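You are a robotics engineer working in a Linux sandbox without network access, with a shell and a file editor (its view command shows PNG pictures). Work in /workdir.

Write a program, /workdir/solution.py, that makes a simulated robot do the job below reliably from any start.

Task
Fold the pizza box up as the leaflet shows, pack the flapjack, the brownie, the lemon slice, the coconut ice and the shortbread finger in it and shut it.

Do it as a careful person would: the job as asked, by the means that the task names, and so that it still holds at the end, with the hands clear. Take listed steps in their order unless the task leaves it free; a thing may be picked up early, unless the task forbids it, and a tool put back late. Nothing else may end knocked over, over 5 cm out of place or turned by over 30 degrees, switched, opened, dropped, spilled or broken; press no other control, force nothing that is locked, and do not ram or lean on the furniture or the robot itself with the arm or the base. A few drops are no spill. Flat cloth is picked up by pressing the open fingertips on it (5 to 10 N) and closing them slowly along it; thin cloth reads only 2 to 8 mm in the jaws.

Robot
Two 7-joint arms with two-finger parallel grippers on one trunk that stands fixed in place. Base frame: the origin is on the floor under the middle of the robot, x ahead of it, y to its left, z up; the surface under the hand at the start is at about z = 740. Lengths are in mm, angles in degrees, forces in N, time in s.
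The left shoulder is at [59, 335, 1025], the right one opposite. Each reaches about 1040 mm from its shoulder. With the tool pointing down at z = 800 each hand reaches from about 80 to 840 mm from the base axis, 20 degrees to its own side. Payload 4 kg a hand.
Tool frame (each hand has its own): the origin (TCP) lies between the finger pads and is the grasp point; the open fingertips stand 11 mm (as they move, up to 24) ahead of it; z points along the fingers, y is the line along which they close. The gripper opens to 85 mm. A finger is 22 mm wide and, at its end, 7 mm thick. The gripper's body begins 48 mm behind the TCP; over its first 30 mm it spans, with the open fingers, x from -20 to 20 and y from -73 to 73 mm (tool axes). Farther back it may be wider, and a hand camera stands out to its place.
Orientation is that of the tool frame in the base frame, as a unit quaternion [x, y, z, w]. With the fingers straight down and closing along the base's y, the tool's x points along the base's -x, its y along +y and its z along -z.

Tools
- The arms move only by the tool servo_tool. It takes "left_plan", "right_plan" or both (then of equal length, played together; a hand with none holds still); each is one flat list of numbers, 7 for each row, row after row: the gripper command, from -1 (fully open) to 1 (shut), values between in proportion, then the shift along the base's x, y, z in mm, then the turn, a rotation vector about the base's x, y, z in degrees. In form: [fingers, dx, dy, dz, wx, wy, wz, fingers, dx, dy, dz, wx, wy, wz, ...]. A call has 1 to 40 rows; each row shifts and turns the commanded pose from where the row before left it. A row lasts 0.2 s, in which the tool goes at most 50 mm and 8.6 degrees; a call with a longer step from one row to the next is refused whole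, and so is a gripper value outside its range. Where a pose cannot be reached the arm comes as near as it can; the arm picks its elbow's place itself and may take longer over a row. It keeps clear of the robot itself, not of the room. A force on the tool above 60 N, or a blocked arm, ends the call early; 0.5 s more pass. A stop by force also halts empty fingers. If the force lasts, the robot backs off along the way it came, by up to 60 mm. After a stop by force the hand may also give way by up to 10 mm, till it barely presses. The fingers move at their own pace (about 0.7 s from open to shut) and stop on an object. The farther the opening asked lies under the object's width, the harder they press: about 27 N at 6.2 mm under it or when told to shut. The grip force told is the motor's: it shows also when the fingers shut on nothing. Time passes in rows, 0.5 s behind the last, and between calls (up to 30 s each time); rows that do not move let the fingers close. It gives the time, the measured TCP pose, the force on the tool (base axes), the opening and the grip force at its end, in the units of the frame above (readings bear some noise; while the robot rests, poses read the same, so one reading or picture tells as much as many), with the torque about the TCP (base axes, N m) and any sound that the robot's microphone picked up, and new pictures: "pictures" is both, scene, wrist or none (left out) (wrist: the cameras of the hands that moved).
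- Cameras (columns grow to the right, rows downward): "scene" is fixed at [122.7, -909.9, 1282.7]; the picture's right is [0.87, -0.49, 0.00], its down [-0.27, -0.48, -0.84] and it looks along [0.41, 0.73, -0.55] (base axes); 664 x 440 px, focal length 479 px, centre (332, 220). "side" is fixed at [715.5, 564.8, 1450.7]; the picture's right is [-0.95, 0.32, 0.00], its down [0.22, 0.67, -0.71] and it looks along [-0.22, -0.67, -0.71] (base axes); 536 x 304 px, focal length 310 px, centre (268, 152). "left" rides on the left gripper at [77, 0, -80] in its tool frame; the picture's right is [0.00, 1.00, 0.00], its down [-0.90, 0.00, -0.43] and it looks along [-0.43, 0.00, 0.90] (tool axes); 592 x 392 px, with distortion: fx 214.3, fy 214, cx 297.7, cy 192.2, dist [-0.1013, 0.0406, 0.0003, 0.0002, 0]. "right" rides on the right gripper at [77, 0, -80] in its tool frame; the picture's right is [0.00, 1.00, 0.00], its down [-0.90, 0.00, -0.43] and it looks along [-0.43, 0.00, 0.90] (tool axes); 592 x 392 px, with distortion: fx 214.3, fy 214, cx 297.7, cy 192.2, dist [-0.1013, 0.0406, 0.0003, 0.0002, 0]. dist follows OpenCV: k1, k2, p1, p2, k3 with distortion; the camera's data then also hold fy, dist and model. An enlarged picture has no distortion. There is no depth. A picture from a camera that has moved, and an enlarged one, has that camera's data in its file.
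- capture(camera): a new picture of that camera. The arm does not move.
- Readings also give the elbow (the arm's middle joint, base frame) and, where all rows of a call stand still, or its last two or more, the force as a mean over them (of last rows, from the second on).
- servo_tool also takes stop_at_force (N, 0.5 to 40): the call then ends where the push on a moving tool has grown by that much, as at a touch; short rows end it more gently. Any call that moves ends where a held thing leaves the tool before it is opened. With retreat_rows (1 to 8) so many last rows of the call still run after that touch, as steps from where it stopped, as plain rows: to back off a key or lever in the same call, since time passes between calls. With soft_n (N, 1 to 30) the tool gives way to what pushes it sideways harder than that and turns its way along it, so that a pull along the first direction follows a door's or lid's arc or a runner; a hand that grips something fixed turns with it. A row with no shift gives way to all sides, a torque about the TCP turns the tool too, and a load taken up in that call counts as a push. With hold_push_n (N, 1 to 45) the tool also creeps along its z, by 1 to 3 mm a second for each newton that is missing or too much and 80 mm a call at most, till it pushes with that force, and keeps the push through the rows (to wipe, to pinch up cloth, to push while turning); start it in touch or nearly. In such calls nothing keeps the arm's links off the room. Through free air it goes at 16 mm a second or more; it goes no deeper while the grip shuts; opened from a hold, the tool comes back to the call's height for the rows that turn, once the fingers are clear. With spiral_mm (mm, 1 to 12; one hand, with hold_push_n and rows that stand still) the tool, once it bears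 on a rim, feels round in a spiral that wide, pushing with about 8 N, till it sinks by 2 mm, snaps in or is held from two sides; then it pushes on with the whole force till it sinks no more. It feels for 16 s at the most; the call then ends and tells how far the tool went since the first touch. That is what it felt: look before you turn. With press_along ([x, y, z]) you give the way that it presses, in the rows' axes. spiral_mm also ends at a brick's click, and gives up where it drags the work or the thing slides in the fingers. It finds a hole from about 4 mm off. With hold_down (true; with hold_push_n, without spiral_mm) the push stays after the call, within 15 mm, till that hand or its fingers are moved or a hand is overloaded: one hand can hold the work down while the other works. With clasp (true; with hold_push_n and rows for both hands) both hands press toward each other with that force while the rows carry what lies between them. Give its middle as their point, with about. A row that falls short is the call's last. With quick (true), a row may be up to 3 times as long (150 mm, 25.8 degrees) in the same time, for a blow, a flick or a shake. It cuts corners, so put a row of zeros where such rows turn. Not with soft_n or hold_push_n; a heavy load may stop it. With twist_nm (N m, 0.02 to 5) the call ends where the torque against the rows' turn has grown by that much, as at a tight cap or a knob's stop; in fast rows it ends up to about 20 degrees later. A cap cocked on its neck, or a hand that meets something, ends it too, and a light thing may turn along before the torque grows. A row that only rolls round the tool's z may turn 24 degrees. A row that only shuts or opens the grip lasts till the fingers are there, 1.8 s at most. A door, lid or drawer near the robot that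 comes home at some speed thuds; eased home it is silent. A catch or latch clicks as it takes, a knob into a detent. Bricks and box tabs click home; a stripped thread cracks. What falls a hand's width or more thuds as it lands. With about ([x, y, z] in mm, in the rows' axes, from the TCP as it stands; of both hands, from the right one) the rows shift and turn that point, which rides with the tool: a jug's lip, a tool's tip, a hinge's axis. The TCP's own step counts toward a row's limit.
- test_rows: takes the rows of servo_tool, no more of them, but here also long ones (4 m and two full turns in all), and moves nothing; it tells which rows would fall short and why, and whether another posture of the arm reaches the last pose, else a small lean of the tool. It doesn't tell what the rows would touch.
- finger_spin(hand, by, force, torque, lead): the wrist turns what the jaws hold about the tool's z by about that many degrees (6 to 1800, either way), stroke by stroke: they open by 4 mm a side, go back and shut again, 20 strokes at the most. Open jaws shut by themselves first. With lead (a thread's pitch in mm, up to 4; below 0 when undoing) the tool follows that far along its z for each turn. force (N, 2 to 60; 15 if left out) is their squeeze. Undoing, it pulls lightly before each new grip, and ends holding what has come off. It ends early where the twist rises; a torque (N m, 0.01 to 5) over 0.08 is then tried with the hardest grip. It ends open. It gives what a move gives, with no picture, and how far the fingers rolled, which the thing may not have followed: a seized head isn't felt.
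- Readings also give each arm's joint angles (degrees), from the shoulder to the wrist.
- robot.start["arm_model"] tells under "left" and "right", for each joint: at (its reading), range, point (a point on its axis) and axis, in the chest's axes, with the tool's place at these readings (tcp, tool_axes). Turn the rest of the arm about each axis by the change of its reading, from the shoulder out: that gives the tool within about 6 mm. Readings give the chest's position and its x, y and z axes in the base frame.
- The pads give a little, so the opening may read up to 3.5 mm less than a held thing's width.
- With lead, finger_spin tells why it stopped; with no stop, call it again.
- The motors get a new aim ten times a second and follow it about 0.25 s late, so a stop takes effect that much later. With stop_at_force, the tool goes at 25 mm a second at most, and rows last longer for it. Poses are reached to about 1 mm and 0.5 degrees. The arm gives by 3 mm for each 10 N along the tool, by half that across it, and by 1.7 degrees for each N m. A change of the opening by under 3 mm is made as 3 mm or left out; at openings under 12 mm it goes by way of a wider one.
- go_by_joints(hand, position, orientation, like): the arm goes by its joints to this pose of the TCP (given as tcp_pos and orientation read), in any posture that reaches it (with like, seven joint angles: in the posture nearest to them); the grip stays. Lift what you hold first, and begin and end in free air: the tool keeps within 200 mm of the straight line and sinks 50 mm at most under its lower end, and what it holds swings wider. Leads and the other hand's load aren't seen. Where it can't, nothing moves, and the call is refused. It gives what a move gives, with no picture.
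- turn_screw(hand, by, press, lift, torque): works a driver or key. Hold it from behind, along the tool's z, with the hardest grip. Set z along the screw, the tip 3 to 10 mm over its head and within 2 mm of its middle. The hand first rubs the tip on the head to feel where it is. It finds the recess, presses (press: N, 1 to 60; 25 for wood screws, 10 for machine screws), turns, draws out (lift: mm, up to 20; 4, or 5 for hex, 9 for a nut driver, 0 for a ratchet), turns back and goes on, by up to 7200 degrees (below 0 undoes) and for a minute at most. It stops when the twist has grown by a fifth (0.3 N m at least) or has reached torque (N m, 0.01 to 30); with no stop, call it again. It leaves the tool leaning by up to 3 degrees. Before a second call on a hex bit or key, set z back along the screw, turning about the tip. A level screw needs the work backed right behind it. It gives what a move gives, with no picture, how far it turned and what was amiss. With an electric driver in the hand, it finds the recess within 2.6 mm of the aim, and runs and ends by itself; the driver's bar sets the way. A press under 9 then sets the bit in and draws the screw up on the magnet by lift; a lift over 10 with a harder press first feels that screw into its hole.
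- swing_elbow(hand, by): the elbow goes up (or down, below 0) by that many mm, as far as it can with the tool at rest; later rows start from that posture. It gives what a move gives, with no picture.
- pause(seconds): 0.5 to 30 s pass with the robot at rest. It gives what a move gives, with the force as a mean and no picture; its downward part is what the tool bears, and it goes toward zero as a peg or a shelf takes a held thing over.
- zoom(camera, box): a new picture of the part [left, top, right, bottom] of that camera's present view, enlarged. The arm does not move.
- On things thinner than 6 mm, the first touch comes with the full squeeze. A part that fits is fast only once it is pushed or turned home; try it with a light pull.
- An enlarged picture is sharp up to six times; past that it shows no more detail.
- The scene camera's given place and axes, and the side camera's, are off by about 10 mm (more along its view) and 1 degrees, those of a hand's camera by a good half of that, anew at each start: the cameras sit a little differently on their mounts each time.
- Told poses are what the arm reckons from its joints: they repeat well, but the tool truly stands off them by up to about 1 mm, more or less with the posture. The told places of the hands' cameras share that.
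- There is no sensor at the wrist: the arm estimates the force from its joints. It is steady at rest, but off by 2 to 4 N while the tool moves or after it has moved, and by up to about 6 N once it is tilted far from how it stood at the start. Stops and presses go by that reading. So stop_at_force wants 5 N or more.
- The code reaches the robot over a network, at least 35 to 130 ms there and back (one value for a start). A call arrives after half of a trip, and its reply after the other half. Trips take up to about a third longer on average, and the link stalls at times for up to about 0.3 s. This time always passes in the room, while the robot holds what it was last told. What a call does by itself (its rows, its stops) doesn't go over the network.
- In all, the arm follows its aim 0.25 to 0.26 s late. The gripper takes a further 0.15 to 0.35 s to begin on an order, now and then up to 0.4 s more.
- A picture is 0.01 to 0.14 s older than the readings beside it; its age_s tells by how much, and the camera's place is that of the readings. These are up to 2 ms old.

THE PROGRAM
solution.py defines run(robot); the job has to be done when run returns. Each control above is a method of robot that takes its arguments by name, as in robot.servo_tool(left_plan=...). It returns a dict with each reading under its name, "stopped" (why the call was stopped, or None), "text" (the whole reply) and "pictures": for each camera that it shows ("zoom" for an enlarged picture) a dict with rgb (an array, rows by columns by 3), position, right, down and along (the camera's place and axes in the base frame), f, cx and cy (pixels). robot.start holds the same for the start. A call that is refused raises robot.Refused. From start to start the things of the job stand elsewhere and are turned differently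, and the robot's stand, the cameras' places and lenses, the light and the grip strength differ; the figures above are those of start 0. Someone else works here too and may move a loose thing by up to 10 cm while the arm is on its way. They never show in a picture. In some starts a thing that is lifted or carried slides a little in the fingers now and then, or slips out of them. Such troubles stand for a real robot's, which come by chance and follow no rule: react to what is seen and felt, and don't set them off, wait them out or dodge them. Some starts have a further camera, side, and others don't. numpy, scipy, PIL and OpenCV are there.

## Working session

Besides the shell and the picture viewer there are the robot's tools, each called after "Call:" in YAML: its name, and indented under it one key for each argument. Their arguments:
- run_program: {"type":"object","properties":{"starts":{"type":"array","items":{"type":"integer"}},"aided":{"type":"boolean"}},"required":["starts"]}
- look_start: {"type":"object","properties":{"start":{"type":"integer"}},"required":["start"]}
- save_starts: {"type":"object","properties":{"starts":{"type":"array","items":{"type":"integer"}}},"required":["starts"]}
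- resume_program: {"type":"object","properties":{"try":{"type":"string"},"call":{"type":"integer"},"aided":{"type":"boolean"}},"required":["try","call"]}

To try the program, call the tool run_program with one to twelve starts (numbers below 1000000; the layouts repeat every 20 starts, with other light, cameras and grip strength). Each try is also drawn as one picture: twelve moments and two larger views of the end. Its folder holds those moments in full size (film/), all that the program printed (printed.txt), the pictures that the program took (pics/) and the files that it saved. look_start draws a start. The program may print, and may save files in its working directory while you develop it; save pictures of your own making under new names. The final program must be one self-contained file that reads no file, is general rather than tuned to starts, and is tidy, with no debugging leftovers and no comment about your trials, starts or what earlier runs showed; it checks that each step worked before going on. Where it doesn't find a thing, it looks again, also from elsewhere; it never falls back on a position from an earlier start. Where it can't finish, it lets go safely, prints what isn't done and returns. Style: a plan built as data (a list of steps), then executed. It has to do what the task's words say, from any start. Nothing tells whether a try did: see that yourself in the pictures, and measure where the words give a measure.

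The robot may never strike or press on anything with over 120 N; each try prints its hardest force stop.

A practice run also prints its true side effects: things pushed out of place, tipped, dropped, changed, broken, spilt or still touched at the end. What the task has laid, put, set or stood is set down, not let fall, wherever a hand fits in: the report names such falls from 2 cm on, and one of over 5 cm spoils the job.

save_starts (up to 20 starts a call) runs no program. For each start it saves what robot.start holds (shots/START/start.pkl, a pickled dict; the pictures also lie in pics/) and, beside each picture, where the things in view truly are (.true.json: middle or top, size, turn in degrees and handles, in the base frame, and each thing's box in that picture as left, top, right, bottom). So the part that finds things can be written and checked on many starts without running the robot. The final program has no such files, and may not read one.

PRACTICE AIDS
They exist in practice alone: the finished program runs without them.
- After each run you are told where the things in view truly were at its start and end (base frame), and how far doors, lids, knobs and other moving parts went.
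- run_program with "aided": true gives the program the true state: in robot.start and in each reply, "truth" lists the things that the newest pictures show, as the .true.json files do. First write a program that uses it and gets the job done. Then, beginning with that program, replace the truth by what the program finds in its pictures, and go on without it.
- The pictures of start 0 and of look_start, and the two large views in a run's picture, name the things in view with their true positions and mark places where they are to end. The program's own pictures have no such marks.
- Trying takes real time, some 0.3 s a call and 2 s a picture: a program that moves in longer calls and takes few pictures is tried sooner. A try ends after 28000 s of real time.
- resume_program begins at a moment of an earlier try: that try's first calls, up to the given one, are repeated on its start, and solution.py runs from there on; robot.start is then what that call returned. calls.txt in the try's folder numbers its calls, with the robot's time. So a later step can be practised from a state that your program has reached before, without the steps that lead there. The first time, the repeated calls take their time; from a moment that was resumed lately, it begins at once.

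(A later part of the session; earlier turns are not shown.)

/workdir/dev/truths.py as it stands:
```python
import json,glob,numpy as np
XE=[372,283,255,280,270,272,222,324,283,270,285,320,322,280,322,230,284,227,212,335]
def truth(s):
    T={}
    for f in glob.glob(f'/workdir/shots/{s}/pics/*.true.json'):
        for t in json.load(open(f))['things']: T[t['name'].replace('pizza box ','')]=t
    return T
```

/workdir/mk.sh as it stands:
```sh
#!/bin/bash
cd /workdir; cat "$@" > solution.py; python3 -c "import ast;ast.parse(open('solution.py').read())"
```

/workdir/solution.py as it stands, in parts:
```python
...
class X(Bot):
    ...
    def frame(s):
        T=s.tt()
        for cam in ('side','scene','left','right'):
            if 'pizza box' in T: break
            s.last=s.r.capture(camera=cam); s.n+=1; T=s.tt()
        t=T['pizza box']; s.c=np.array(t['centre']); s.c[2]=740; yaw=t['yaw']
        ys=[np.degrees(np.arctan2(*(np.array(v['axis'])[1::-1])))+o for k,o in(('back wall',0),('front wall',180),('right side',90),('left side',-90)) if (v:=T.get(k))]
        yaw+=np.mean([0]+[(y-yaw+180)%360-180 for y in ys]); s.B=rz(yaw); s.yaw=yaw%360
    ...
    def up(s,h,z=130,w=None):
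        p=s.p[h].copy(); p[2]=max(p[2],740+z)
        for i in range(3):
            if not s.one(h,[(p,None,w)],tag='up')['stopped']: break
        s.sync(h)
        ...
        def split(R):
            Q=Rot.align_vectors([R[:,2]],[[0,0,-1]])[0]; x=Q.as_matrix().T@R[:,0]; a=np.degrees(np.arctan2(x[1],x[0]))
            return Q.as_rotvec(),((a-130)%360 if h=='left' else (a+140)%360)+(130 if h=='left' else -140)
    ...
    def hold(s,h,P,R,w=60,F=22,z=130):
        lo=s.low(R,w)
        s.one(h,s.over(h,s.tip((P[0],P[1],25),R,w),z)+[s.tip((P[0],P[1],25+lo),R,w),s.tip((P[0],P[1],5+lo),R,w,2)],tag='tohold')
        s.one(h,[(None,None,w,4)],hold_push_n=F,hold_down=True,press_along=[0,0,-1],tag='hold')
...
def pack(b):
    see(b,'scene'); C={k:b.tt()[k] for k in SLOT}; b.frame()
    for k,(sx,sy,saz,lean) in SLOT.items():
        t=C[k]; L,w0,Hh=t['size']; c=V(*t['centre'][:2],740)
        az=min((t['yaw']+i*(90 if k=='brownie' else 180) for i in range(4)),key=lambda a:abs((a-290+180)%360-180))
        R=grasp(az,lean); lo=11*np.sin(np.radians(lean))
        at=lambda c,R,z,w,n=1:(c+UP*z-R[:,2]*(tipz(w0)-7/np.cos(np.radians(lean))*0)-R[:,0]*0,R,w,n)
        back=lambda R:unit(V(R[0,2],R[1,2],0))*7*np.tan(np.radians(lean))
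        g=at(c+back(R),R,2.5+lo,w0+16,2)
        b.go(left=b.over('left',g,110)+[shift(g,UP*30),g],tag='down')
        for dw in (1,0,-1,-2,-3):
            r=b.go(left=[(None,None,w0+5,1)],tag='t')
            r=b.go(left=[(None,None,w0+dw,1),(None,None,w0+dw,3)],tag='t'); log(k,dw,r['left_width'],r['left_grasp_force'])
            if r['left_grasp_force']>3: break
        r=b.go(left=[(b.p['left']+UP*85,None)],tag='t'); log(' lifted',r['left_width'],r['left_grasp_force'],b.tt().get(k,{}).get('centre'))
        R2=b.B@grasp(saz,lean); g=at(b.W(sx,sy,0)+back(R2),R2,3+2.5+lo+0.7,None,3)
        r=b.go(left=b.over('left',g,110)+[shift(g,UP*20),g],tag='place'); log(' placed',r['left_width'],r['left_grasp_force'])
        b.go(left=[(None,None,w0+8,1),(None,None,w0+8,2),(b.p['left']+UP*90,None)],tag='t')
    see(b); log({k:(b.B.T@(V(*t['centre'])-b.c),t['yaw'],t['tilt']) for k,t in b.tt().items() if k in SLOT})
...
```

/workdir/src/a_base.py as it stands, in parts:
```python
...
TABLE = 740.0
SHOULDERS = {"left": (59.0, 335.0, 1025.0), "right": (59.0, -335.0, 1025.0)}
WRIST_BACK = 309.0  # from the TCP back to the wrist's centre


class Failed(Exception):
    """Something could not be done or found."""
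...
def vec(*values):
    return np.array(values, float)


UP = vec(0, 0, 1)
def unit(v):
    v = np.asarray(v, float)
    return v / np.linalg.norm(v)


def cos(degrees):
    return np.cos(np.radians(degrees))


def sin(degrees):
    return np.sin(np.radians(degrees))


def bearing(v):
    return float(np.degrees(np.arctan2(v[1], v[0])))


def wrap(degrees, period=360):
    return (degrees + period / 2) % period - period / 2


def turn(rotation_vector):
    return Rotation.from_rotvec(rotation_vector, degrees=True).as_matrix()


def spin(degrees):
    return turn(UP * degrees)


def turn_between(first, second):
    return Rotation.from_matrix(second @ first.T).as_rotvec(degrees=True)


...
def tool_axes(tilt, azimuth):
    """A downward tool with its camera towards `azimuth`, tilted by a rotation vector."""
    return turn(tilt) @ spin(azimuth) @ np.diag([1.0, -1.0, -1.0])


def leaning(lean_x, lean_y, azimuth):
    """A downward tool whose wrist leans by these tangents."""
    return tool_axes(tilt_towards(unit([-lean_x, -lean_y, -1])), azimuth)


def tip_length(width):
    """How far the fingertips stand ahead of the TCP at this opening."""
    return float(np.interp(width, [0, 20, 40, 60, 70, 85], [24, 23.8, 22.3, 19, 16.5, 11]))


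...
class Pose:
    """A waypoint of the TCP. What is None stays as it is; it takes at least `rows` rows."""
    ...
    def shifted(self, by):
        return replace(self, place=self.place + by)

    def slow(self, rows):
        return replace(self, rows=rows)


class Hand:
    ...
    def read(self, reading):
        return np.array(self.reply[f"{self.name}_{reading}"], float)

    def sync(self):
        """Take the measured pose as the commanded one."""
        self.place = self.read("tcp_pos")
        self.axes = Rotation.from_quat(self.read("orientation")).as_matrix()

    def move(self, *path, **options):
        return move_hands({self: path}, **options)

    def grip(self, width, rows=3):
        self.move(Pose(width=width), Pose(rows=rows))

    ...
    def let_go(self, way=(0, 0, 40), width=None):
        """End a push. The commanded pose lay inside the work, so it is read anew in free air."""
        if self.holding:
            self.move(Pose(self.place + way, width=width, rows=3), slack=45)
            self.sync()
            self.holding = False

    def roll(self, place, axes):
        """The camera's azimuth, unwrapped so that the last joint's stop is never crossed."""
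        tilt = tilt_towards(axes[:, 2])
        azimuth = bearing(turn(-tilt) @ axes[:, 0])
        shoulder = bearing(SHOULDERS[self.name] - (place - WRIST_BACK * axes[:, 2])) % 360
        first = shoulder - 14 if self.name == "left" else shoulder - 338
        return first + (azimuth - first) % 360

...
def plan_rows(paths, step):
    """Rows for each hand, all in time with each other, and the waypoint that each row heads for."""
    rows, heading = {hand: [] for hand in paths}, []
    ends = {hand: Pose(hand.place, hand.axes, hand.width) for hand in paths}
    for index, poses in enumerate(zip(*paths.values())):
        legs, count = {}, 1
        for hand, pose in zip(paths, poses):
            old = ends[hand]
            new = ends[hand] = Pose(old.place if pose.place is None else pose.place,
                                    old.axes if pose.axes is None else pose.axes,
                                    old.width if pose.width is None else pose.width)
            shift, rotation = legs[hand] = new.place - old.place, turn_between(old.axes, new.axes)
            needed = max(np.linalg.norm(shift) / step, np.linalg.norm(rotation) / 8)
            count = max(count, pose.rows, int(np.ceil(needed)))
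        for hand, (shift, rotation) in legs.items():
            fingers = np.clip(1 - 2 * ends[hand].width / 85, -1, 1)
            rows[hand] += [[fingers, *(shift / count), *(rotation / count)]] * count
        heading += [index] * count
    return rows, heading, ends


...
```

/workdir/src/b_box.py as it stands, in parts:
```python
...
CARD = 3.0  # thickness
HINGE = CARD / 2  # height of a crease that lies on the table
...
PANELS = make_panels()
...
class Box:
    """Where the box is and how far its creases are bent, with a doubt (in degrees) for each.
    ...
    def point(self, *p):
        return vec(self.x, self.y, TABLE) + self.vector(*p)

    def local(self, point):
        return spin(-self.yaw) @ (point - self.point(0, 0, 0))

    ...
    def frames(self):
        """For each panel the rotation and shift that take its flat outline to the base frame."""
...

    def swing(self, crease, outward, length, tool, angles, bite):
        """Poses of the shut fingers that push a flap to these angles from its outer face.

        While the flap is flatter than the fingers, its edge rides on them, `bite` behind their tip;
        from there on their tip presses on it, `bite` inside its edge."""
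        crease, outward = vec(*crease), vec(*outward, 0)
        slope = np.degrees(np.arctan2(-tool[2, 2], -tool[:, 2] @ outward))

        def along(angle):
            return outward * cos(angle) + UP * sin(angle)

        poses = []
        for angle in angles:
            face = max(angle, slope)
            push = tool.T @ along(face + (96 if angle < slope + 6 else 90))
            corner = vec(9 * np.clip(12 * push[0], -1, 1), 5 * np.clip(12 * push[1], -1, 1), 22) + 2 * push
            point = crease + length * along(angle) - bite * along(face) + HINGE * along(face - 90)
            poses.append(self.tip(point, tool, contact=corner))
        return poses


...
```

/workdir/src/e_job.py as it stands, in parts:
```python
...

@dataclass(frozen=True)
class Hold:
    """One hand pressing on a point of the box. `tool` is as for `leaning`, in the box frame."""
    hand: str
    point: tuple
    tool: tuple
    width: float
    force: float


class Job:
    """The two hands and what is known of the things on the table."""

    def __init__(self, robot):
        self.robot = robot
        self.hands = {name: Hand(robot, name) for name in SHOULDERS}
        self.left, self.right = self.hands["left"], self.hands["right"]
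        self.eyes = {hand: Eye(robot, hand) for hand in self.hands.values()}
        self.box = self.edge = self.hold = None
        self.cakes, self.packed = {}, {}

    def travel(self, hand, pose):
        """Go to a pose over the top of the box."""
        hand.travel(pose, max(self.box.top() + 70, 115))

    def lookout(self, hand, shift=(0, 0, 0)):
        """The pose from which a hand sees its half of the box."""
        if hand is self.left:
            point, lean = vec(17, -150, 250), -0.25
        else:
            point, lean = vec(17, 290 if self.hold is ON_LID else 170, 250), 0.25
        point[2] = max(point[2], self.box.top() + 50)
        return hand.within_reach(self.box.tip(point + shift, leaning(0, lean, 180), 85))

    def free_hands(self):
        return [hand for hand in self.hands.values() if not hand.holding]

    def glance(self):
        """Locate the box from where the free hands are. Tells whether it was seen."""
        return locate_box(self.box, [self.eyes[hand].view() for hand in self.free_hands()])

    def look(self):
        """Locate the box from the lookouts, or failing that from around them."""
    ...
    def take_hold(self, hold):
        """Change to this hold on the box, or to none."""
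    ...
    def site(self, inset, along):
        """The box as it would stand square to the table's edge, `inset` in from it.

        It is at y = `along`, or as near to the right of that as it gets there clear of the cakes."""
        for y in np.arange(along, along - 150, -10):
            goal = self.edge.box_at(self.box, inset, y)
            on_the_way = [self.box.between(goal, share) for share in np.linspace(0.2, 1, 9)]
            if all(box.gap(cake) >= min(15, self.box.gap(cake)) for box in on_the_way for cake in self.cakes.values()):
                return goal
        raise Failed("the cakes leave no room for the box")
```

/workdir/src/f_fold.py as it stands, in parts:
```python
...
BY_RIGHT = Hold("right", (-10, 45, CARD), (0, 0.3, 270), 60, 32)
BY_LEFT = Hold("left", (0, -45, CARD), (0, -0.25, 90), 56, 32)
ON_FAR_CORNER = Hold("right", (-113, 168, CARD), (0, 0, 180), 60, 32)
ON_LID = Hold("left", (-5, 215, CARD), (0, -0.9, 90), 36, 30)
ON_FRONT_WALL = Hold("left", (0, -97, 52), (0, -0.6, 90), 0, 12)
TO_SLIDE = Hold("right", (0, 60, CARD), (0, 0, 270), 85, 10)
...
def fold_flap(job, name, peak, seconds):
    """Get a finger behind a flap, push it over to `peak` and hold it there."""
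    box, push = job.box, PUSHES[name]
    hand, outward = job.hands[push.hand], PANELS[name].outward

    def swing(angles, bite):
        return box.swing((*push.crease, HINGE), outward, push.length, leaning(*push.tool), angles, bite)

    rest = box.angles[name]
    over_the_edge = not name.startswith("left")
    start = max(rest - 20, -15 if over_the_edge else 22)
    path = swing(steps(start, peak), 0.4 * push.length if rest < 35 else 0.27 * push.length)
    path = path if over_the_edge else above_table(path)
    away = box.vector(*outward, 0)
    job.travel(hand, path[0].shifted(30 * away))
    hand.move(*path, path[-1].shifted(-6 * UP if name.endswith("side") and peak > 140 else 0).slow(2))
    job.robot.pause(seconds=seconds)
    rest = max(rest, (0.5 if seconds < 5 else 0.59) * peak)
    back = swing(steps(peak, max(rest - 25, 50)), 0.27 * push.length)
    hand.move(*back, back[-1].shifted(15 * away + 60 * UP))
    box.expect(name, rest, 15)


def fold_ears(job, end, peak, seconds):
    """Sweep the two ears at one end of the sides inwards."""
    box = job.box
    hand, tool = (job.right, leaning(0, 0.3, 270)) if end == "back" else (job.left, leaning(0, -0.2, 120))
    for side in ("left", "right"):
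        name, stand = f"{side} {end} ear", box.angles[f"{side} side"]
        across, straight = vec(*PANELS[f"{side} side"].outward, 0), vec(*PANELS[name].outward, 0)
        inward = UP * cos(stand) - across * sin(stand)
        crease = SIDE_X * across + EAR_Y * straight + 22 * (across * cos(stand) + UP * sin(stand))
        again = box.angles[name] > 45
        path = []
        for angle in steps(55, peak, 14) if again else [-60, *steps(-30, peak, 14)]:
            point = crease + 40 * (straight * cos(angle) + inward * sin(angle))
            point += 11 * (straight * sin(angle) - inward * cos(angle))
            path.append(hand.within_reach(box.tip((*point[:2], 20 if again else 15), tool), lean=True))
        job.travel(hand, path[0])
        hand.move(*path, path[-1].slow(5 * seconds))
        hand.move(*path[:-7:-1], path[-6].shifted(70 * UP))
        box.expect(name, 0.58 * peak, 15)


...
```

```bash
cd /workdir && python3 - <<'E'
s=open('src/a_base.py').read()
s=s.replace('''    def roll(self, place, axes):''','''    def within_reach(self, pose):
        """The pose, leaned about the fingertips until the wrist is neither too near the shoulder nor too far."""
        axes, length = pose.axes, tip_length(pose.width)
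        tip = pose.place + length * axes[:, 2]
        for _ in range(35):
            arm = tip - (length + WRIST_BACK) * axes[:, 2] - SHOULDERS[self.name]
            beyond = np.linalg.norm(arm) - np.clip(np.linalg.norm(arm), *REACH)
            if beyond == 0:
                break
            axes = turn(np.sign(beyond) * unit(np.cross(axes[:, 2], arm))) @ axes
        return replace(pose, place=tip - length * axes[:, 2], axes=axes)

    def roll(self, place, axes):''')
s=s.replace('''WRIST_BACK = 309.0  # from the TCP back to the wrist's centre
''','''WRIST_BACK = 309.0  # from the TCP back to the wrist's centre
REACH = (270.0, 715.0)  # of the wrist's centre from its shoulder
''')
s=s.replace('''                                    old.width if pose.width is None else pose.width)''','''                                    old.width if pose.width is None else pose.width)''')
open('src/a_base.py','w').write(s)
s=open('src/b_box.py').read()
s=s.replace('''    def swing(self, crease,''','''    def outlines(self):
        """The corners of each panel in the base frame."""
        return {name: np.pad(PANELS[name].outline, ((0, 0), (0, 1))) @ axes.T + origin
                for name, (axes, origin) in self.frames().items()}

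    def top(self):
        return max(corners[:, 2].max() for corners in self.outlines().values()) - TABLE

    def gap(self, points):
        """The least distance, seen from above, from the box to any of these points."""
        hulls = [cv2.convexHull(corners[:, :2].astype(np.float32)) for corners in self.outlines().values()]
        return min(-cv2.pointPolygonTest(hull, (float(x), float(y)), True) for hull in hulls for x, y, *_ in points)

    def between(self, other, share):
        return replace(self, x=self.x + share * (other.x - self.x), y=self.y + share * (other.y - self.y),
                       yaw=self.yaw + share * wrap(other.yaw - self.yaw))

    def swing(self, crease,''')
s+='''

@dataclass
class Edge:
    """The table's near edge: the line x = `x` + `slope` * y."""
    x: float
    slope: float

    def box_at(self, box, inset, y):
        """The box with its middle `inset` in from the edge and its right side along it."""
        return replace(box, x=self.x + self.slope * y + inset, y=y, yaw=180 - bearing((1, self.slope)))

    def elbow_room(self):
        """How far to shift work along the edge: the nearer the edge, the farther out past the right shoulder."""
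        return 0.5 * (self.x - 320)


# ---------------------------------------------------------------------------------------------
# The cakes
# ---------------------------------------------------------------------------------------------

SIZES = {"flapjack": (62, 34, 19), "brownie": (44, 44, 21), "lemon slice": (58, 34, 21),
         "coconut ice": (44, 36, 20), "shortbread finger": (66, 28, 17)}


@dataclass
class Cake:
    """A block that stands on a level at height z. Its size is along its yaw, across it, and up."""
    name: str
    size: tuple
    x: float
    y: float
    z: float
    yaw: float

    def corners(self):
        signs = np.array([(x, y, z) for z in (0, 1) for x, y in ((.5, .5), (-.5, .5), (-.5, -.5), (.5, -.5))])
        return (signs * self.size) @ spin(self.yaw).T + (self.x, self.y, self.z)
'''
open('src/b_box.py','w').write(s)
s=open('src/e_job.py').read()
s=s.replace('''            if all(box.gap(cake) >= min(15, self.box.gap(cake)) for box in on_the_way for cake in self.cakes.values()):''','''            if all(box.gap(cake) >= min(15, self.box.gap(cake) - 1) for cake in cakes for box in on_the_way):''')
s=s.replace('''        for y in np.arange(along, along - 150, -10):''','''        cakes = [cake.corners()[:4] for cake in self.cakes.values()]
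        for y in np.arange(along, along - 150, -10):''')
open('src/e_job.py','w').write(s)
s=open('src/f_fold.py').read()
s=s.replace(", tool), lean=True))",", tool)))")
open('src/f_fold.py','w').write(s)
E
cat > src/g_pack.py <<'E'


# ---------------------------------------------------------------------------------------------
# Packing
# ---------------------------------------------------------------------------------------------

GENTLE = 2.3  # N, enough to carry a cake and well short of denting it
PLAY = 14  # how much wider than a cake the jaws come down over it


def grasp_pose(cake, azimuth, lean, width, height=0.0):
    """Jaws round a cake with the camera towards `azimuth` and the wrist leaning away from it."""
    ahead = spin(azimuth)[:, 0]
    axes = tool_axes(lean * np.cross(ahead, UP), azimuth)
    tip = vec(cake.x, cake.y, cake.z + 2.5 + 11 * sin(lean) + height) + 7 * sin(lean) * ahead
    return Pose(tip - tip_length(width) * axes[:, 2], axes, width)


def choose_grasp(job, cake, lean, across_length):
    """The camera's azimuth and the width of the best grasp: in reach, with room for the fingers."""
    others = [cv2.convexHull(other.corners()[:, :2].astype(np.float32))
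              for other in job.cakes.values() if other.name != cake.name]
    choices = []
    for quarter in range(4):
        azimuth, width = cake.yaw + 90 * quarter, cake.size[1 - quarter % 2]
        pose = grasp_pose(cake, azimuth, lean, width)
        fingers = [vec(cake.x, cake.y, 0) + spin(azimuth) @ (x, side * (width / 2 + y), 0)
                   for x in (-11, 0, 11) for y in (0, PLAY / 2 + 7) for side in (-1, 1)]
        room = min([10, job.box.gap(fingers) + 10 * (job.box.gap([(cake.x, cake.y)]) < 0)] +
                   [-cv2.pointPolygonTest(hull, (x, y), True) for hull in others for x, y, _ in fingers])
        reach = np.linalg.norm(pose.place - WRIST_BACK * pose.axes[:, 2] - SHOULDERS["left"])
        strain = abs(reach - np.clip(reach, REACH[0] + 15, REACH[1])) + 0.02 * abs(job.left.roll(pose.place, pose.axes) - 290)
        misfit = abs(width - cake.size[0 if across_length else 1])
        if width + PLAY <= 85:
            choices.append((strain + 8 * max(3 - room, 0) - 0.2 * room + min(3 * misfit, 25), azimuth, width))
    return min(choices)[1:]


def squeeze(hand, width):
    """Close on a cake a little harder each time, until it is gripped. Tells whether it is."""
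    for give in (3, 4.5, 6):
        hand.move(Pose(width=width + 5), Pose(width=width - give, rows=4))
        if hand.read("grasp_force") >= GENTLE:
            return True
    return hand.read("grasp_force") >= 1


def pack(job, name, slot, azimuth, lean, across_length=False):
    """Carry a cake to its slot in the box and set it down there."""
    hand, box = job.left, job.box
    for _ in range(4):
        cake = job.cakes[name]
        grasp, width = choose_grasp(job, cake, lean, across_length)
        job.travel(hand, replace(grasp_pose(cake, grasp, lean, width, 75), width=width + PLAY), over_lid=False)
        seen = job.find_cake(name)
        if np.hypot(seen.x - cake.x, seen.y - cake.y) < 12 and abs(wrap(seen.yaw - cake.yaw, 90)) < 10:
            break
    grasp, width = choose_grasp(job, seen, lean, across_length)
    down = replace(grasp_pose(seen, grasp, lean, width), width=width + PLAY)
    job.travel(hand, down.shifted(35 * UP), over_lid=False)
    hand.move(down.slow(3))
    if squeeze(hand, width):
        goal = replace(seen, z=TABLE + CARD, yaw=seen.yaw + box.yaw + azimuth - grasp)
        goal.x, goal.y, _ = box.point(*slot, 0)
        down = replace(grasp_pose(goal, box.yaw + azimuth, lean, width, 0.7), width=hand.width)
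        hand.travel(down.shifted(62 * UP), down.place[2] + 62 - TABLE)
        if hand.read("grasp_force") >= 0.6:
            hand.move(down.shifted(15 * UP).slow(2), down.slow(3))
            job.cakes[name] = goal
    hand.grip(width + 8)
    hand.move(Pose(hand.place + 75 * UP, rows=2))
    return job.is_packed(job.find_cake(name))
E
cat > src/h_plan.py <<'E'


# ---------------------------------------------------------------------------------------------
# The plan
# ---------------------------------------------------------------------------------------------

@dataclass(frozen=True)
class Step:
    """An action done under a hold. It has worked if it doesn't say otherwise and the creases in
    `angles` are then seen within their bounds."""
    name: str
    action: Callable
    arguments: tuple = ()
    hold: Hold = None
    angles: dict = field(default_factory=dict)
    tries: int = 3


def at_least(angle, *names):
    return {name: (angle, 180) for name in names}


PLAN = [
    Step("find the blank, the cakes and the table's edge", survey),
    Step("bring the blank to the edge", slide, (105, -290), TO_SLIDE),
    Step("break the far creases", break_far_creases, (), ON_FAR_CORNER, at_least(10, "left side")),
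    Step("raise the right side", fold_flap, ("right side", 100, 0.5), BY_RIGHT, at_least(35, "right side")),
    Step("set the right side upright", fold_flap, ("right side", 150, 10), BY_RIGHT, at_least(81, "right side")),
    Step("raise the left side", fold_flap, ("left side", 100, 0.5), BY_LEFT, at_least(35, "left side")),
    Step("set the left side upright", fold_flap, ("left side", 150, 10), BY_LEFT, at_least(81, "left side")),
    Step("fold the back ears in", fold_ears, ("back", 143, 3), BY_LEFT,
         at_least(65, "left back ear", "right back ear")),
    Step("fold the front ears in", fold_ears, ("front", 143, 3), BY_RIGHT,
         at_least(70, "left front ear", "right front ear")),
    Step("slide the front panels over the edge", slide, (48, -290), BY_RIGHT),
    Step("raise the front wall", raise_front_wall, (), BY_RIGHT, at_least(25, "front wall")),
    Step("roll the inner wall down and lock it", roll_inner_wall, (), BY_RIGHT, at_least(80, "front wall")),
    Step("slide the lid's wing over the edge", slide, (40, -280), BY_LEFT),
    Step("press the back ears home", fold_ears, ("back", 160, 6), BY_LEFT,
         at_least(85, "left back ear", "right back ear")),
    Step("raise the back wall", raise_back_wall, (), BY_LEFT, at_least(12, "back wall")),
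    Step("fold the left wing", fold_flap, ("left lid wing", 110, 1), ON_LID, at_least(42, "left lid wing")),
    Step("fold the right wing", fold_flap, ("right lid wing", 110, 1), ON_LID, at_least(42, "right lid wing")),
    Step("raise the lid's flap", fold_flap, ("lid flap", 100, 0.5), ON_LID, at_least(35, "lid flap")),
    Step("fold the lid's flap over", fold_flap, ("lid flap", 174, 10), ON_LID, at_least(92, "lid flap")),
    Step("slide the box back onto the table", slide, (115, -210), BY_LEFT),
    Step("pack the flapjack", pack, ("flapjack", (-36, 42), 90, 20), tries=5),
    Step("pack the brownie", pack, ("brownie", (36, 54), 90, 20), tries=5),
    Step("pack the lemon slice", pack, ("lemon slice", (-36, -34), 90, 10), tries=5),
    Step("pack the coconut ice", pack, ("coconut ice", (36, -52), 90, 10, True), tries=5),
    Step("pack the shortbread finger", pack, ("shortbread finger", (36, -1), 180, 15), tries=5),
    Step("shut the lid", shut_lid, (), ON_FRONT_WALL, {"back wall": (80, 100), "lid": (85, 100)}),
]


def perform(job, step):
    for _ in range(step.tries):
        job.take_hold(step.hold)
        worked = step.action(job, *step.arguments) is not False
        if step.angles:
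            job.look()
        if worked and all(low <= job.box.angles[name] <= high for name, (low, high) in step.angles.items()):
            return
    raise Failed(f"it did not work in {step.tries} tries")


def run(robot):
    job = Job(robot)
    for index, step in enumerate(PLAN):
        try:
            perform(job, step)
        except (Failed, robot.Refused) as trouble:
            print(f"Could not {step.name}: {trouble}.")
            print("Not done:", "; ".join(later.name for later in PLAN[index:]))
            job.withdraw()
            return
    print("The box is folded, packed and shut.")
E
python3 - <<'E'
s=open('/workdir/src/e_job.py').read()
s=s.replace('''    def travel(self, hand, pose):
        """Go to a pose over the top of the box."""
        hand.travel(pose, max(self.box.top() + 70, 115))
''','''    def travel(self, hand, pose, over_lid=True):
        """Go to a pose over the top of the box, or only of its tray."""
        hand.travel(pose, max(self.box.top() + 60, 115) if over_lid else 100)
''')
s+='''
    def is_packed(self, cake):
        corners = np.array([self.box.local(corner) for corner in cake.corners()])
        return bool(np.all(np.abs(corners[:, :2] - (0, 2)) < 80))

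    def withdraw(self):
        """Let go of everything and lift the hands clear."""
        for hand in self.hands.values():
            try:
                hand.let_go()
                hand.sync()
                hand.move(Pose(hand.place + UP * max(TABLE + 250 - hand.place[2], 0)), slack=250)
            except (Failed, self.robot.Refused) as trouble:
                print(f"The {hand.name} hand could not withdraw: {trouble}.")
'''
open('/workdir/src/e_job.py','w').write(s)
E
cat > src/d_survey.py <<'E'


def survey(job):
    views = []
    for hand, place, azimuth, like in ((job.left, (470, 90, 1030), 270, (-15, 28, -45, 85, 20, 75, 55)),
                                       (job.right, (450, -330, 1030), 90, (-15, 28, -45, 85, 20, 75, 55))):
        axes = leaning(0, 0, azimuth)
        hand.reply = job.robot.go_by_joints(hand=hand.name, position=list(place),
                                            orientation=Rotation.from_matrix(axes).as_quat().tolist(), like=list(like))
        hand.sync()
    job.first_sight()
    for hand, y, azimuth in ((job.left, -150, 90), (job.right, 170, 270)):
        job.travel(hand, job.box.tip((0, y, 230), leaning(0, np.sign(y) * 0.1, azimuth), 85))
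    job.glance()
    job.look()
E
cat > dev/shim0.py <<'E'


# ---- truth shim
import pickle, time
np.set_printoptions(precision=1, suppress=True, linewidth=200)
XES=[372,283,255,280,270,272,222,324,283,270,285,320,322,280,322,230,284,227,212,335]
BOXES=[(543,-259),(454,-235),(432,-161),(534,-236),(472,-356),(439,-239),(360,-161),(446,-195),(421,-182),(421,-173),(458,-170),(489,-180),(480,-235),(435,-145),(538,-176),(373,-193),(427,-295),(396,-184),(403,-225),(501,-216)]
SH={'right side':'RS','left side':'LS','right front ear':'RF','left front ear':'LF','right back ear':'RB','left back ear':'LB','front wall':'FW','wall top':'WT','inner wall':'IW','back wall':'BW','lid':'LID','right lid wing':'RW','left lid wing':'LW','lid flap':'FL'}
def log(*a):
    with open('log.txt','a') as f: print(*a,file=f)
def tt(r): return {t['name'].replace('pizza box ',''):t for t in r.get('truth',[])}
def tpose(T):
    t=T['pizza box']; yaw=t['yaw']
    ys=[np.degrees(np.arctan2(*(np.array(v['axis'])[1::-1])))+o for k,o in(('back wall',0),('front wall',180),('right side',90),('left side',-90)) if (v:=T.get(k))]
    yaw+=np.mean([0]+[(y-yaw+180)%360-180 for y in ys]); c=vec(*t['centre'])+spin(yaw)@vec(0,-96.5*(1-cos(t['tilt'])),0)
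    return c[0],c[1],yaw%360,t['tilt']
class Spy:
    def __init__(s,r): s.r=r; s.n=0; s.T={}; s.start=r.start; s.Refused=r.Refused; s.step=''; s.T.update(tt(r.start)); s.pics=[]; s.t=0
    def __getattr__(s,k):
        f=getattr(s.r,k)
        def g(**kw):
            r=f(**kw); s.n+=1; s.T.update(tt(r)); s.t=r.get('time_s',s.t)
            if r['stopped']: log(f'   [{s.n}] stop:',r['stopped'][:90])
            for l in r['text'].split('\n'):
                if 'heard' in l or 'short' in l: log(f'   [{s.n}]',l[:100])
            if k=='capture': s.pics.append(dict(n=s.n,step=s.step,cam=kw['camera'],pic=r['pictures'][kw['camera']],truth=dict(s.T),reply={q:v for q,v in r.items() if q not in('pictures','truth','text')}))
            return r
        return g
class Eye:
    def __init__(s,robot,hand): s.robot,s.hand=robot,hand
    def view(s): return s.robot.capture(camera=s.hand.name)
SPY=[None]
def locate_box(box,views):
    T=SPY[0].T; old=vec(box.x,box.y,box.yaw)
    box.x,box.y,box.yaw,box.angles['base']=tpose(T); ch=[]
    for k in SH:
        if k in T and (k in tt(views[-1]) or k in tt(views[0])):
            if abs(box.angles[k]-T[k]['now'])>0.9: ch.append(f"{SH[k]}={T[k]['now']:.0f}({box.angles[k]:.0f})")
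            box.angles[k]=T[k]['now']
    log(f'   [{SPY[0].n}] box {box.x:.0f},{box.y:.0f}/{box.yaw:.1f}/{box.angles["base"]:.0f} d={vec(box.x,box.y,box.yaw)-old}',*ch)
    return True
def tcake(T,k):
    t=T[k]; return Cake(k,SIZES[k],t['centre'][0],t['centre'][1],TABLE+(3 if t['foot_top_z'][0]>742 else 0),t['yaw'])
def first_sight(job):
    c=tt(job.robot.start).get('pizza box')
    for e in job.eyes.values(): e.view()
    T=SPY[0].T
    for cam in ('scene','side'):
        if not all(k in T for k in SIZES): job.robot.capture(camera=cam)
    job.box=Box(*tpose(T)[:3]); s=int(np.argmin([np.hypot(x-job.box.x,y-job.box.y) for x,y in BOXES]))
    job.edge=Edge(XES[s],0); job.cakes={k:tcake(T,k) for k in SIZES}
def find_cake(job,name):
    job.eyes[job.left].view(); job.cakes[name]=c=tcake(SPY[0].T,name); log('   cake',name,job.box.local(vec(c.x,c.y,c.z)),round(wrap(c.yaw-job.box.yaw)),'grip',job.left.read('grasp_force')); return c
Job.first_sight=first_sight; Job.find_cake=find_cake
_perform=perform; _run=run
def perform(job,step):
    job.robot.step=step.name; log(f'{step.name} @{job.robot.n} t={job.robot.t:.0f}'); _perform(job,step)
_mh=move_hands
def move_hands(paths,**kw):
    want={h:[p for p in path if p.place is not None] for h,path in paths.items()}
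    r=_mh(paths,**kw)
    for h,path in want.items():
        ds=[np.linalg.norm(p.place-WRIST_BACK*p.axes[:,2]-SHOULDERS[h.name]) for p in path if p.axes is not None]
        if ds and (min(ds)<255 or max(ds)>728): log(f'   [{SPY[0].n}] reach {h.name} {min(ds):.0f}..{max(ds):.0f}')
        e=np.linalg.norm(h.read('tcp_pos')-h.place); ea=np.linalg.norm(turn_between(Rotation.from_quat(h.read('orientation')).as_matrix(),h.axes))
        if (e>5 or ea>3) and not h.holding: log(f'   [{SPY[0].n}] off {h.name} {e:.0f}/{ea:.0f}',h.read('joint angles').round(),h.read('ft_force'))
    return r
def run(robot):
    SPY[0]=s=Spy(robot); t0=time.time()
    try: _run(s)
    finally:
        log('end',s.n,s.t,'real',round(time.time()-t0)); pickle.dump(dict(start=robot.start,pics=s.pics),open('data.pkl','wb'))
E
./mk.sh src/a_base.py src/b_box.py src/d_survey.py src/e_job.py src/f_fold.py src/g_pack.py src/h_plan.py dev/shim0.py
cat > dev/dry.py <<'E'
import sys,os,pickle,numpy as np
os.makedirs('/tmp/dry',exist_ok=True); os.chdir('/tmp/dry')
exec(open('/workdir/dev/truths.py').read())
G={}; exec(open('/workdir/solution.py').read(),G)
from scipy.spatial.transform import Rotation as Rot
class Fake:
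    class Refused(Exception): pass
    def __init__(s,n):
        s.start=pickle.load(open(f'/workdir/shots/{n}/start.pkl','rb')); s.start['truth']=list(truth(n).values()); s.st={k:v for k,v in s.start.items() if k!='truth'}; s.st['pictures']={'left':0,'right':0}; s.st['text']='click'; s.st['left_grasp_force']=3
    def servo_tool(s,**kw):
        for h in('left','right'):
            if h+'_plan' in kw:
                p=np.array(s.st[h+'_tcp_pos'],float);R=Rot.from_quat(s.st[h+'_orientation'])
                for r in np.reshape(kw[h+'_plan'],(-1,7)):
                    assert np.linalg.norm(r[1:4])<=50 and np.linalg.norm(r[4:])<=8.6
                    p+=r[1:4];R=Rot.from_rotvec(r[4:],degrees=True)*R
                s.st[h+'_tcp_pos']=p;s.st[h+'_orientation']=R.as_quat()
        s.st['time_s']+=0.5+0.2*len(kw[[k for k in kw if 'plan' in k][0]])/7
        return dict(s.st)
    def go_by_joints(s,hand,position,orientation,like): s.st[hand+'_tcp_pos']=position;s.st[hand+'_orientation']=orientation; return dict(s.st)
    def capture(s,**kw): return dict(s.st)
    def pause(s,seconds): s.st['time_s']+=seconds; return dict(s.st)
G['locate_box']=lambda b,v:True
G['Job'].find_cake=lambda j,n:j.cakes[n]
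for n in map(int,sys.argv[1:]):
    open('log.txt','w'); G['run'](Fake(n)); last=''
    print('==',n,XE[n])
    for l in open('log.txt'):
        if l[0]!=' ': last=l.strip(); R={}
        if 'reach' in l: print('  ',last[:28],l.split(']')[1].strip())
    print(last)
E
python3 dev/dry.py 12 18 0 | uniq | head -120
```

```text
The box is folded, packed and shut.
== 12 322
end 275 513.8000000000002 real 1
The box is folded, packed and shut.
== 18 212
end 275 522.8000000000001 real 1
The box is folded, packed and shut.
== 0 372
   find the blank, the cakes an reach left 600..789
   find the blank, the cakes an reach left 714..783
   raise the left side @59 t=90 reach right 525..743
   set the left side upright @7 reach right 525..742
   shut the lid @258 t=483 reach right 641..735
end 275 521.6000000000001 real 1
```

```bash
cd /workdir && python3 - <<'E'
s=open('src/f_fold.py').read()
s=s.replace('''    hand, outward = job.hands[push.hand], PANELS[name].outward

    def swing(angles, bite):
        return box.swing((*push.crease, HINGE), outward, push.length, leaning(*push.tool), angles, bite)
''','''    hand, outward = job.hands[push.hand], PANELS[name].outward
    rim = vec(*push.crease, 0) + push.length * vec(*outward, 0)
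    tool = spin(-box.yaw) @ hand.within_reach(box.tip(rim, leaning(*push.tool))).axes

    def swing(angles, bite):
        return box.swing((*push.crease, HINGE), outward, push.length, tool, angles, bite)
''')
s=s.replace("job.travel(hand, path[0].shifted(30 * away))","job.travel(hand, hand.within_reach(path[0].shifted(25 * away)))")
open('src/f_fold.py','w').write(s)
s=open('src/d_survey.py').read()
s=s.replace("job.travel(hand, job.box.tip((0, y, 230), leaning(0, np.sign(y) * 0.1, azimuth), 85))","job.travel(hand, hand.within_reach(job.box.tip((0, y, 230), leaning(0, np.sign(y) * 0.1, azimuth), 85)))")
open('src/d_survey.py','w').write(s)
E
./mk.sh src/a_base.py src/b_box.py src/d_survey.py src/e_job.py src/f_fold.py src/g_pack.py src/h_plan.py dev/shim0.py; python3 dev/dry.py 0 | uniq
```

```text
The box is folded, packed and shut.
== 0 372
   shut the lid @258 t=483 reach right 641..735
end 275 521.4000000000001 real 1
```

Call:
run_program:
  starts: [18,0,4]
  aided: true

```text
start 18: the program ran to its end; ended at 66 s after 46 calls; force stops 0; side effects: none; picture: runs/034_start18/film.png
truly, at the start (base frame, mm): pizza box middle [403.0, -225.0, 741.0], turned 178.0 degrees; flapjack middle [342.0, 68.0, 749.0], turned -125.0 degrees; pizza box inside top [403.0, -226.0, 743.0], turned 178.0 degrees; brownie middle [510.0, 254.0, 750.0], turned -6.0 degrees; lemon slice middle [380.0, 163.0, 750.0], turned -110.0 degrees; coconut ice middle [308.0, 254.0, 750.0], turned -76.0 degrees; shortbread finger middle [484.0, 134.0, 748.0], turned 51.0 degrees; pizza box front wall middle [407.0, -104.0, 741.0], turned to -0.0 degrees (shut 90.0, open 0.0); pizza box wall top middle [408.0, -77.0, 741.0], turned to -0.0 degrees (shut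 90.0, open 0.0); pizza box left front ear middle [523.0, -107.0, 741.0], turned to -0.0 degrees (shut 90.0, open 0.0); pizza box inner wall middle [410.0, -50.0, 741.0], turned to 0.0 degrees (shut 90.0, open 0.0); pizza box left side middle [518.0, -229.0, 741.0], turned to 0.0 degrees (shut 90.0, open 0.0); pizza box right front ear middle [292.0, -98.0, 741.0], turned to -0.0 degrees (shut 90.0, open 0.0); pizza box right side middle [287.0, -220.0, 741.0], turned to 0.0 degrees (shut 90.0, open 0.0); box leaflet middle [743.0, -140.0, 873.0], turned -96.0 degrees; pizza box back wall middle [398.0, -345.0, 741.0], turned to -0.0 degrees (shut 90.0, open 0.0)
truly, at the end (base frame, mm): pizza box middle [319.0, -344.0, 742.0], turned 179.0 degrees; flapjack middle [342.0, 68.0, 749.0], turned -125.0 degrees; pizza box inside top [319.0, -346.0, 743.0], turned 179.0 degrees; brownie middle [510.0, 254.0, 750.0], turned -6.0 degrees; lemon slice middle [380.0, 163.0, 750.0], turned -110.0 degrees; coconut ice middle [308.0, 254.0, 750.0], turned -76.0 degrees; shortbread finger middle [484.0, 134.0, 748.0], turned 51.0 degrees; pizza box left back ear middle [432.0, -467.0, 742.0], turned to -0.0 degrees (shut 90.0, open 0.0); pizza box right front ear middle [206.0, -220.0, 742.0], turned to 0.1 degrees (shut 90.0, open 0.0); pizza box left lid wing middle [420.0, -586.0, 742.0], turned to -0.0 degrees (shut 90.0, open 0.0); pizza box right side middle [203.0, -342.0, 742.0], turned to 0.1 degrees (shut 90.0, open 0.0); pizza box back wall middle [317.0, -465.0, 742.0], turned to -0.0 degrees (shut 90.0, open 0.0); pizza box lid middle [315.0, -580.0, 742.0], turned to 0.0 degrees (shut 90.0, open 0.0); pizza box front wall middle [321.0, -223.0, 742.0], turned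 to 0.0 degrees (shut 90.0, open 0.0); pizza box left side middle [435.0, -346.0, 742.0], turned to 0.0 degrees (shut 90.0, open 0.0); pizza box wall top middle [322.0, -196.0, 742.0], turned to -0.0 degrees (shut 90.0, open 0.0)
truly, parts that move: pizza box front wall turns from 90 (shut) to 0 (open) degrees: -0 at the start, -0 to 0.1 on the way, 0 at the end; pizza box wall top turns from 90 (shut) to 0 (open) degrees: -0 at the start, -0 to -0 on the way, -0 at the end; pizza box left front ear turns from 90 (shut) to 0 (open) degrees: -0 at the start, -0 to -0 on the way, 0 at the end; pizza box inner wall turns from 90 (shut) to 0 (open) degrees: 0 at the start, 0 to 0 on the way, -0 at the end; pizza box left side turns from 90 (shut) to 0 (open) degrees: 0 at the start, 0 to 0.1 on the way, 0 at the end; pizza box right front ear turns from 90 (shut) to 0 (open) degrees: -0 at the start, -0 to 0.1 on the way, 0.1 at the end; pizza box right side turns from 90 (shut) to 0 (open) degrees: 0 at the start, 0 to 0.1 on the way, 0.1 at the end; pizza box back wall turns from 90 (shut) to 0 (open) degrees: -0 at the start, -0 to -0 on the way, -0 at the end
Could not break the far creases: the left hand fell short of its goal.
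Not done: break the far creases; raise the right side; set the right side upright; raise the left side; set the left side upright; fold the back ears in; fold the front ears in; slide the front panels over the edge; raise the front wall; roll the inner wall down and lock it; slide the lid's wing over the edge; press the back ears home; raise the back wall; fold the left wing; fold the right wing; raise the lid's flap; fold the lid's flap over; slide the box back onto the table; pack the flapjack; pack the brownie; pack the lemon slice; pack the coconut ice; pack the shortbread finger; shut the lid

start 0: the program ran to its end; ended at 54 s after 39 calls; force stops 0; side effects: none; picture: runs/034_start0/film.png
truly, at the start (base frame, mm): pizza box middle [543.0, -259.0, 741.0], turned 143.0 degrees; flapjack middle [649.0, 249.0, 749.0], turned 63.0 degrees; pizza box inside top [542.0, -260.0, 743.0], turned 143.0 degrees; brownie middle [488.0, 184.0, 750.0], turned 104.0 degrees; lemon slice middle [507.0, 18.0, 750.0], turned -170.0 degrees; coconut ice middle [630.0, 157.0, 750.0], turned -179.0 degrees; shortbread finger middle [676.0, 99.0, 748.0], turned 16.0 degrees; pizza box right side middle [450.0, -190.0, 741.0], turned to 0.0 degrees (shut 90.0, open 0.0); pizza box back wall middle [471.0, -356.0, 741.0], turned to -0.0 degrees (shut 90.0, open 0.0); pizza box right back ear middle [379.0, -287.0, 741.0], turned to 0.0 degrees (shut 90.0, open 0.0); pizza box front wall middle [615.0, -162.0, 741.0], turned to -0.0 degrees (shut 90.0, open 0.0); pizza box right front ear middle [523.0, -92.0, 741.0], turned to -0.0 degrees (shut 90.0, open 0.0); pizza box left side middle [636.0, -328.0, 741.0], turned to -0.0 degrees (shut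 90.0, open 0.0); pizza box wall top middle [632.0, -140.0, 741.0], turned to -0.0 degrees (shut 90.0, open 0.0); pizza box left back ear middle [564.0, -424.0, 741.0], turned to 0.0 degrees (shut 90.0, open 0.0); pizza box inner wall middle [648.0, -118.0, 741.0], turned to 0.0 degrees (shut 90.0, open 0.0)
truly, at the end (base frame, mm): pizza box middle [515.0, -260.0, 742.0], turned 150.0 degrees; flapjack middle [649.0, 249.0, 749.0], turned 63.0 degrees; pizza box inside top [514.0, -262.0, 743.0], turned 150.0 degrees; brownie middle [488.0, 184.0, 750.0], turned 104.0 degrees; lemon slice middle [507.0, 18.0, 750.0], turned -170.0 degrees; coconut ice middle [630.0, 157.0, 750.0], turned -179.0 degrees; shortbread finger middle [676.0, 99.0, 748.0], turned 16.0 degrees; pizza box back wall middle [455.0, -365.0, 742.0], turned to 0.0 degrees (shut 90.0, open 0.0); pizza box left back ear middle [555.0, -422.0, 742.0], turned to 0.3 degrees (shut 90.0, open 0.0); pizza box left side middle [615.0, -318.0, 741.0], turned to -0.0 degrees (shut 90.0, open 0.0); pizza box lid middle [397.0, -465.0, 742.0], turned to -0.0 degrees (shut 90.0, open 0.0); pizza box left lid wing middle [487.0, -520.0, 742.0], turned to 0.0 degrees (shut 90.0, open 0.0); pizza box right back ear middle [355.0, -307.0, 742.0], turned to 0.1 degrees (shut 90.0, open 0.0); pizza box right side middle [415.0, -202.0, 742.0], turned to 0.1 degrees (shut 90.0, open 0.0); pizza box wall top middle [589.0, -132.0, 742.0], turned to 0.0 degrees (shut 90.0, open 0.0); pizza box inner wall middle [602.0, -108.0, 742.0], turned to -0.0 degrees (shut 90.0, open 0.0)
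truly, parts that move: pizza box right side turns from 90 (shut) to 0 (open) degrees: 0 at the start, 0 to 0.1 on the way, 0.1 at the end; pizza box back wall turns from 90 (shut) to 0 (open) degrees: -0 at the start, -0 to -0 on the way, 0 at the end; pizza box right back ear turns from 90 (shut) to 0 (open) degrees: 0 at the start, 0 to 0.1 on the way, 0.1 at the end; pizza box front wall turns from 90 (shut) to 0 (open) degrees: -0 at the start, -0 to 0.1 on the way, 0.1 at the end; pizza box right front ear turns from 90 (shut) to 0 (open) degrees: -0 at the start, -0 to -0 on the way, -0 at the end; pizza box left side turns from 90 (shut) to 0 (open) degrees: -0 at the start, -0 to -0 on the way, -0 at the end; pizza box wall top turns from 90 (shut) to 0 (open) degrees: -0 at the start, -0 to -0 on the way, 0 at the end; pizza box left back ear turns from 90 (shut) to 0 (open) degrees: 0 at the start, 0 to 0.3 on the way, 0.3 at the end
Could not break the far creases: the right hand fell short of its goal.
Not done: break the far creases; raise the right side; set the right side upright; raise the left side; set the left side upright; fold the back ears in; fold the front ears in; slide the front panels over the edge; raise the front wall; roll the inner wall down and lock it; slide the lid's wing over the edge; press the back ears home; raise the back wall; fold the left wing; fold the right wing; raise the lid's flap; fold the lid's flap over; slide the box back onto the table; pack the flapjack; pack the brownie; pack the lemon slice; pack the coconut ice; pack the shortbread finger; shut the lid

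start 4: the program ran to its end; ended at 662 s after 343 calls; force stops 0; side effects: none; picture: runs/034_start4/film.png
truly, at the start (base frame, mm): pizza box middle [472.0, -356.0, 741.0], turned -167.0 degrees; flapjack middle [444.0, 73.0, 749.0], turned -97.0 degrees; pizza box inside top [473.0, -357.0, 743.0], turned -167.0 degrees; brownie middle [407.0, -17.0, 750.0], turned 64.0 degrees; lemon slice middle [608.0, -7.0, 750.0], turned 78.0 degrees; coconut ice middle [376.0, 164.0, 750.0], turned -22.0 degrees; shortbread finger middle [332.0, -23.0, 748.0], turned -123.0 degrees; pizza box back wall middle [500.0, -473.0, 741.0], turned to -0.0 degrees (shut 90.0, open 0.0); pizza box left side middle [585.0, -329.0, 741.0], turned to 0.0 degrees (shut 90.0, open 0.0); pizza box left back ear middle [612.0, -447.0, 741.0], turned to 0.0 degrees (shut 90.0, open 0.0); pizza box right side middle [360.0, -382.0, 741.0], turned to 0.0 degrees (shut 90.0, open 0.0); pizza box front wall middle [445.0, -238.0, 741.0], turned to -0.0 degrees (shut 90.0, open 0.0); pizza box right back ear middle [387.0, -499.0, 741.0], turned to 0.0 degrees (shut 90.0, open 0.0); pizza box left front ear middle [557.0, -210.0, 741.0], turned to -0.0 degrees (shut 90.0, open 0.0); pizza box wall top middle [438.0, -212.0, 741.0], turned to -0.0 degrees (shut 90.0, open 0.0); pizza box lid middle [526.0, -586.0, 741.0], turned to 0.0 degrees (shut 90.0, open 0.0)
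truly, at the end (base frame, mm): pizza box middle [388.0, -229.0, 741.0], turned -179.0 degrees; flapjack middle [425.0, -271.0, 752.0], turned -89.0 degrees; pizza box inside top [388.0, -230.0, 743.0], turned -179.0 degrees; brownie middle [353.0, -286.0, 753.0], turned 1.0 degrees; lemon slice middle [424.0, -195.0, 753.0], turned 91.0 degrees; coconut ice middle [351.0, -179.0, 753.0], turned 1.0 degrees; shortbread finger middle [352.0, -229.0, 751.0], turned 1.0 degrees; pizza box left lid wing middle [491.0, -424.0, 843.0], turned to 52.7 degrees (shut 90.0, open 0.0); pizza box right lid wing middle [295.0, -428.0, 843.0], turned to 55.8 degrees (shut 90.0, open 0.0); pizza box right side middle [296.0, -231.0, 766.0], turned to 89.5 degrees (shut 90.0, open 0.0); pizza box left side middle [479.0, -227.0, 766.0], turned to 89.8 degrees (shut 90.0, open 0.0); pizza box left back ear middle [455.0, -317.0, 766.0], turned to 96.8 degrees (shut 90.0, open 0.0); pizza box right back ear middle [325.0, -321.0, 766.0], turned to 95.1 degrees (shut 90.0, open 0.0); pizza box lid middle [393.0, -433.0, 829.0], turned to 8.0 degrees (shut 90.0, open 0.0); pizza box lid flap middle [394.0, -485.0, 902.0], turned to 103.0 degrees (shut 90.0, open 0.0); pizza box wall top middle [386.0, -135.0, 790.0], turned to 81.3 degrees (shut 90.0, open 0.0)
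truly, parts that move: pizza box back wall turns from 90 (shut) to 0 (open) degrees: -0 at the start, -0 to 90.7 on the way, 39.5 at the end; pizza box left side turns from 90 (shut) to 0 (open) degrees: 0 at the start, 0 to 146.4 on the way, 89.8 at the end; pizza box left back ear turns from 90 (shut) to 0 (open) degrees: 0 at the start, -27.9 to 164.7 on the way, 96.8 at the end; pizza box right side turns from 90 (shut) to 0 (open) degrees: 0 at the start, 0 to 145.1 on the way, 89.5 at the end; pizza box front wall turns from 90 (shut) to 0 (open) degrees: -0 at the start, -0 to 92.5 on the way, 89.5 at the end; pizza box right back ear turns from 90 (shut) to 0 (open) degrees: 0 at the start, -25.1 to 162.4 on the way, 95.1 at the end; pizza box left front ear turns from 90 (shut) to 0 (open) degrees: -0 at the start, -27.9 to 146.3 on the way, 89.6 at the end; pizza box wall top turns from 90 (shut) to 0 (open) degrees: -0 at the start, -0.1 to 98.5 on the way, 81.3 at the end
Could not shut the lid: the left hand fell short of its goal.
Not done: shut the lid
```

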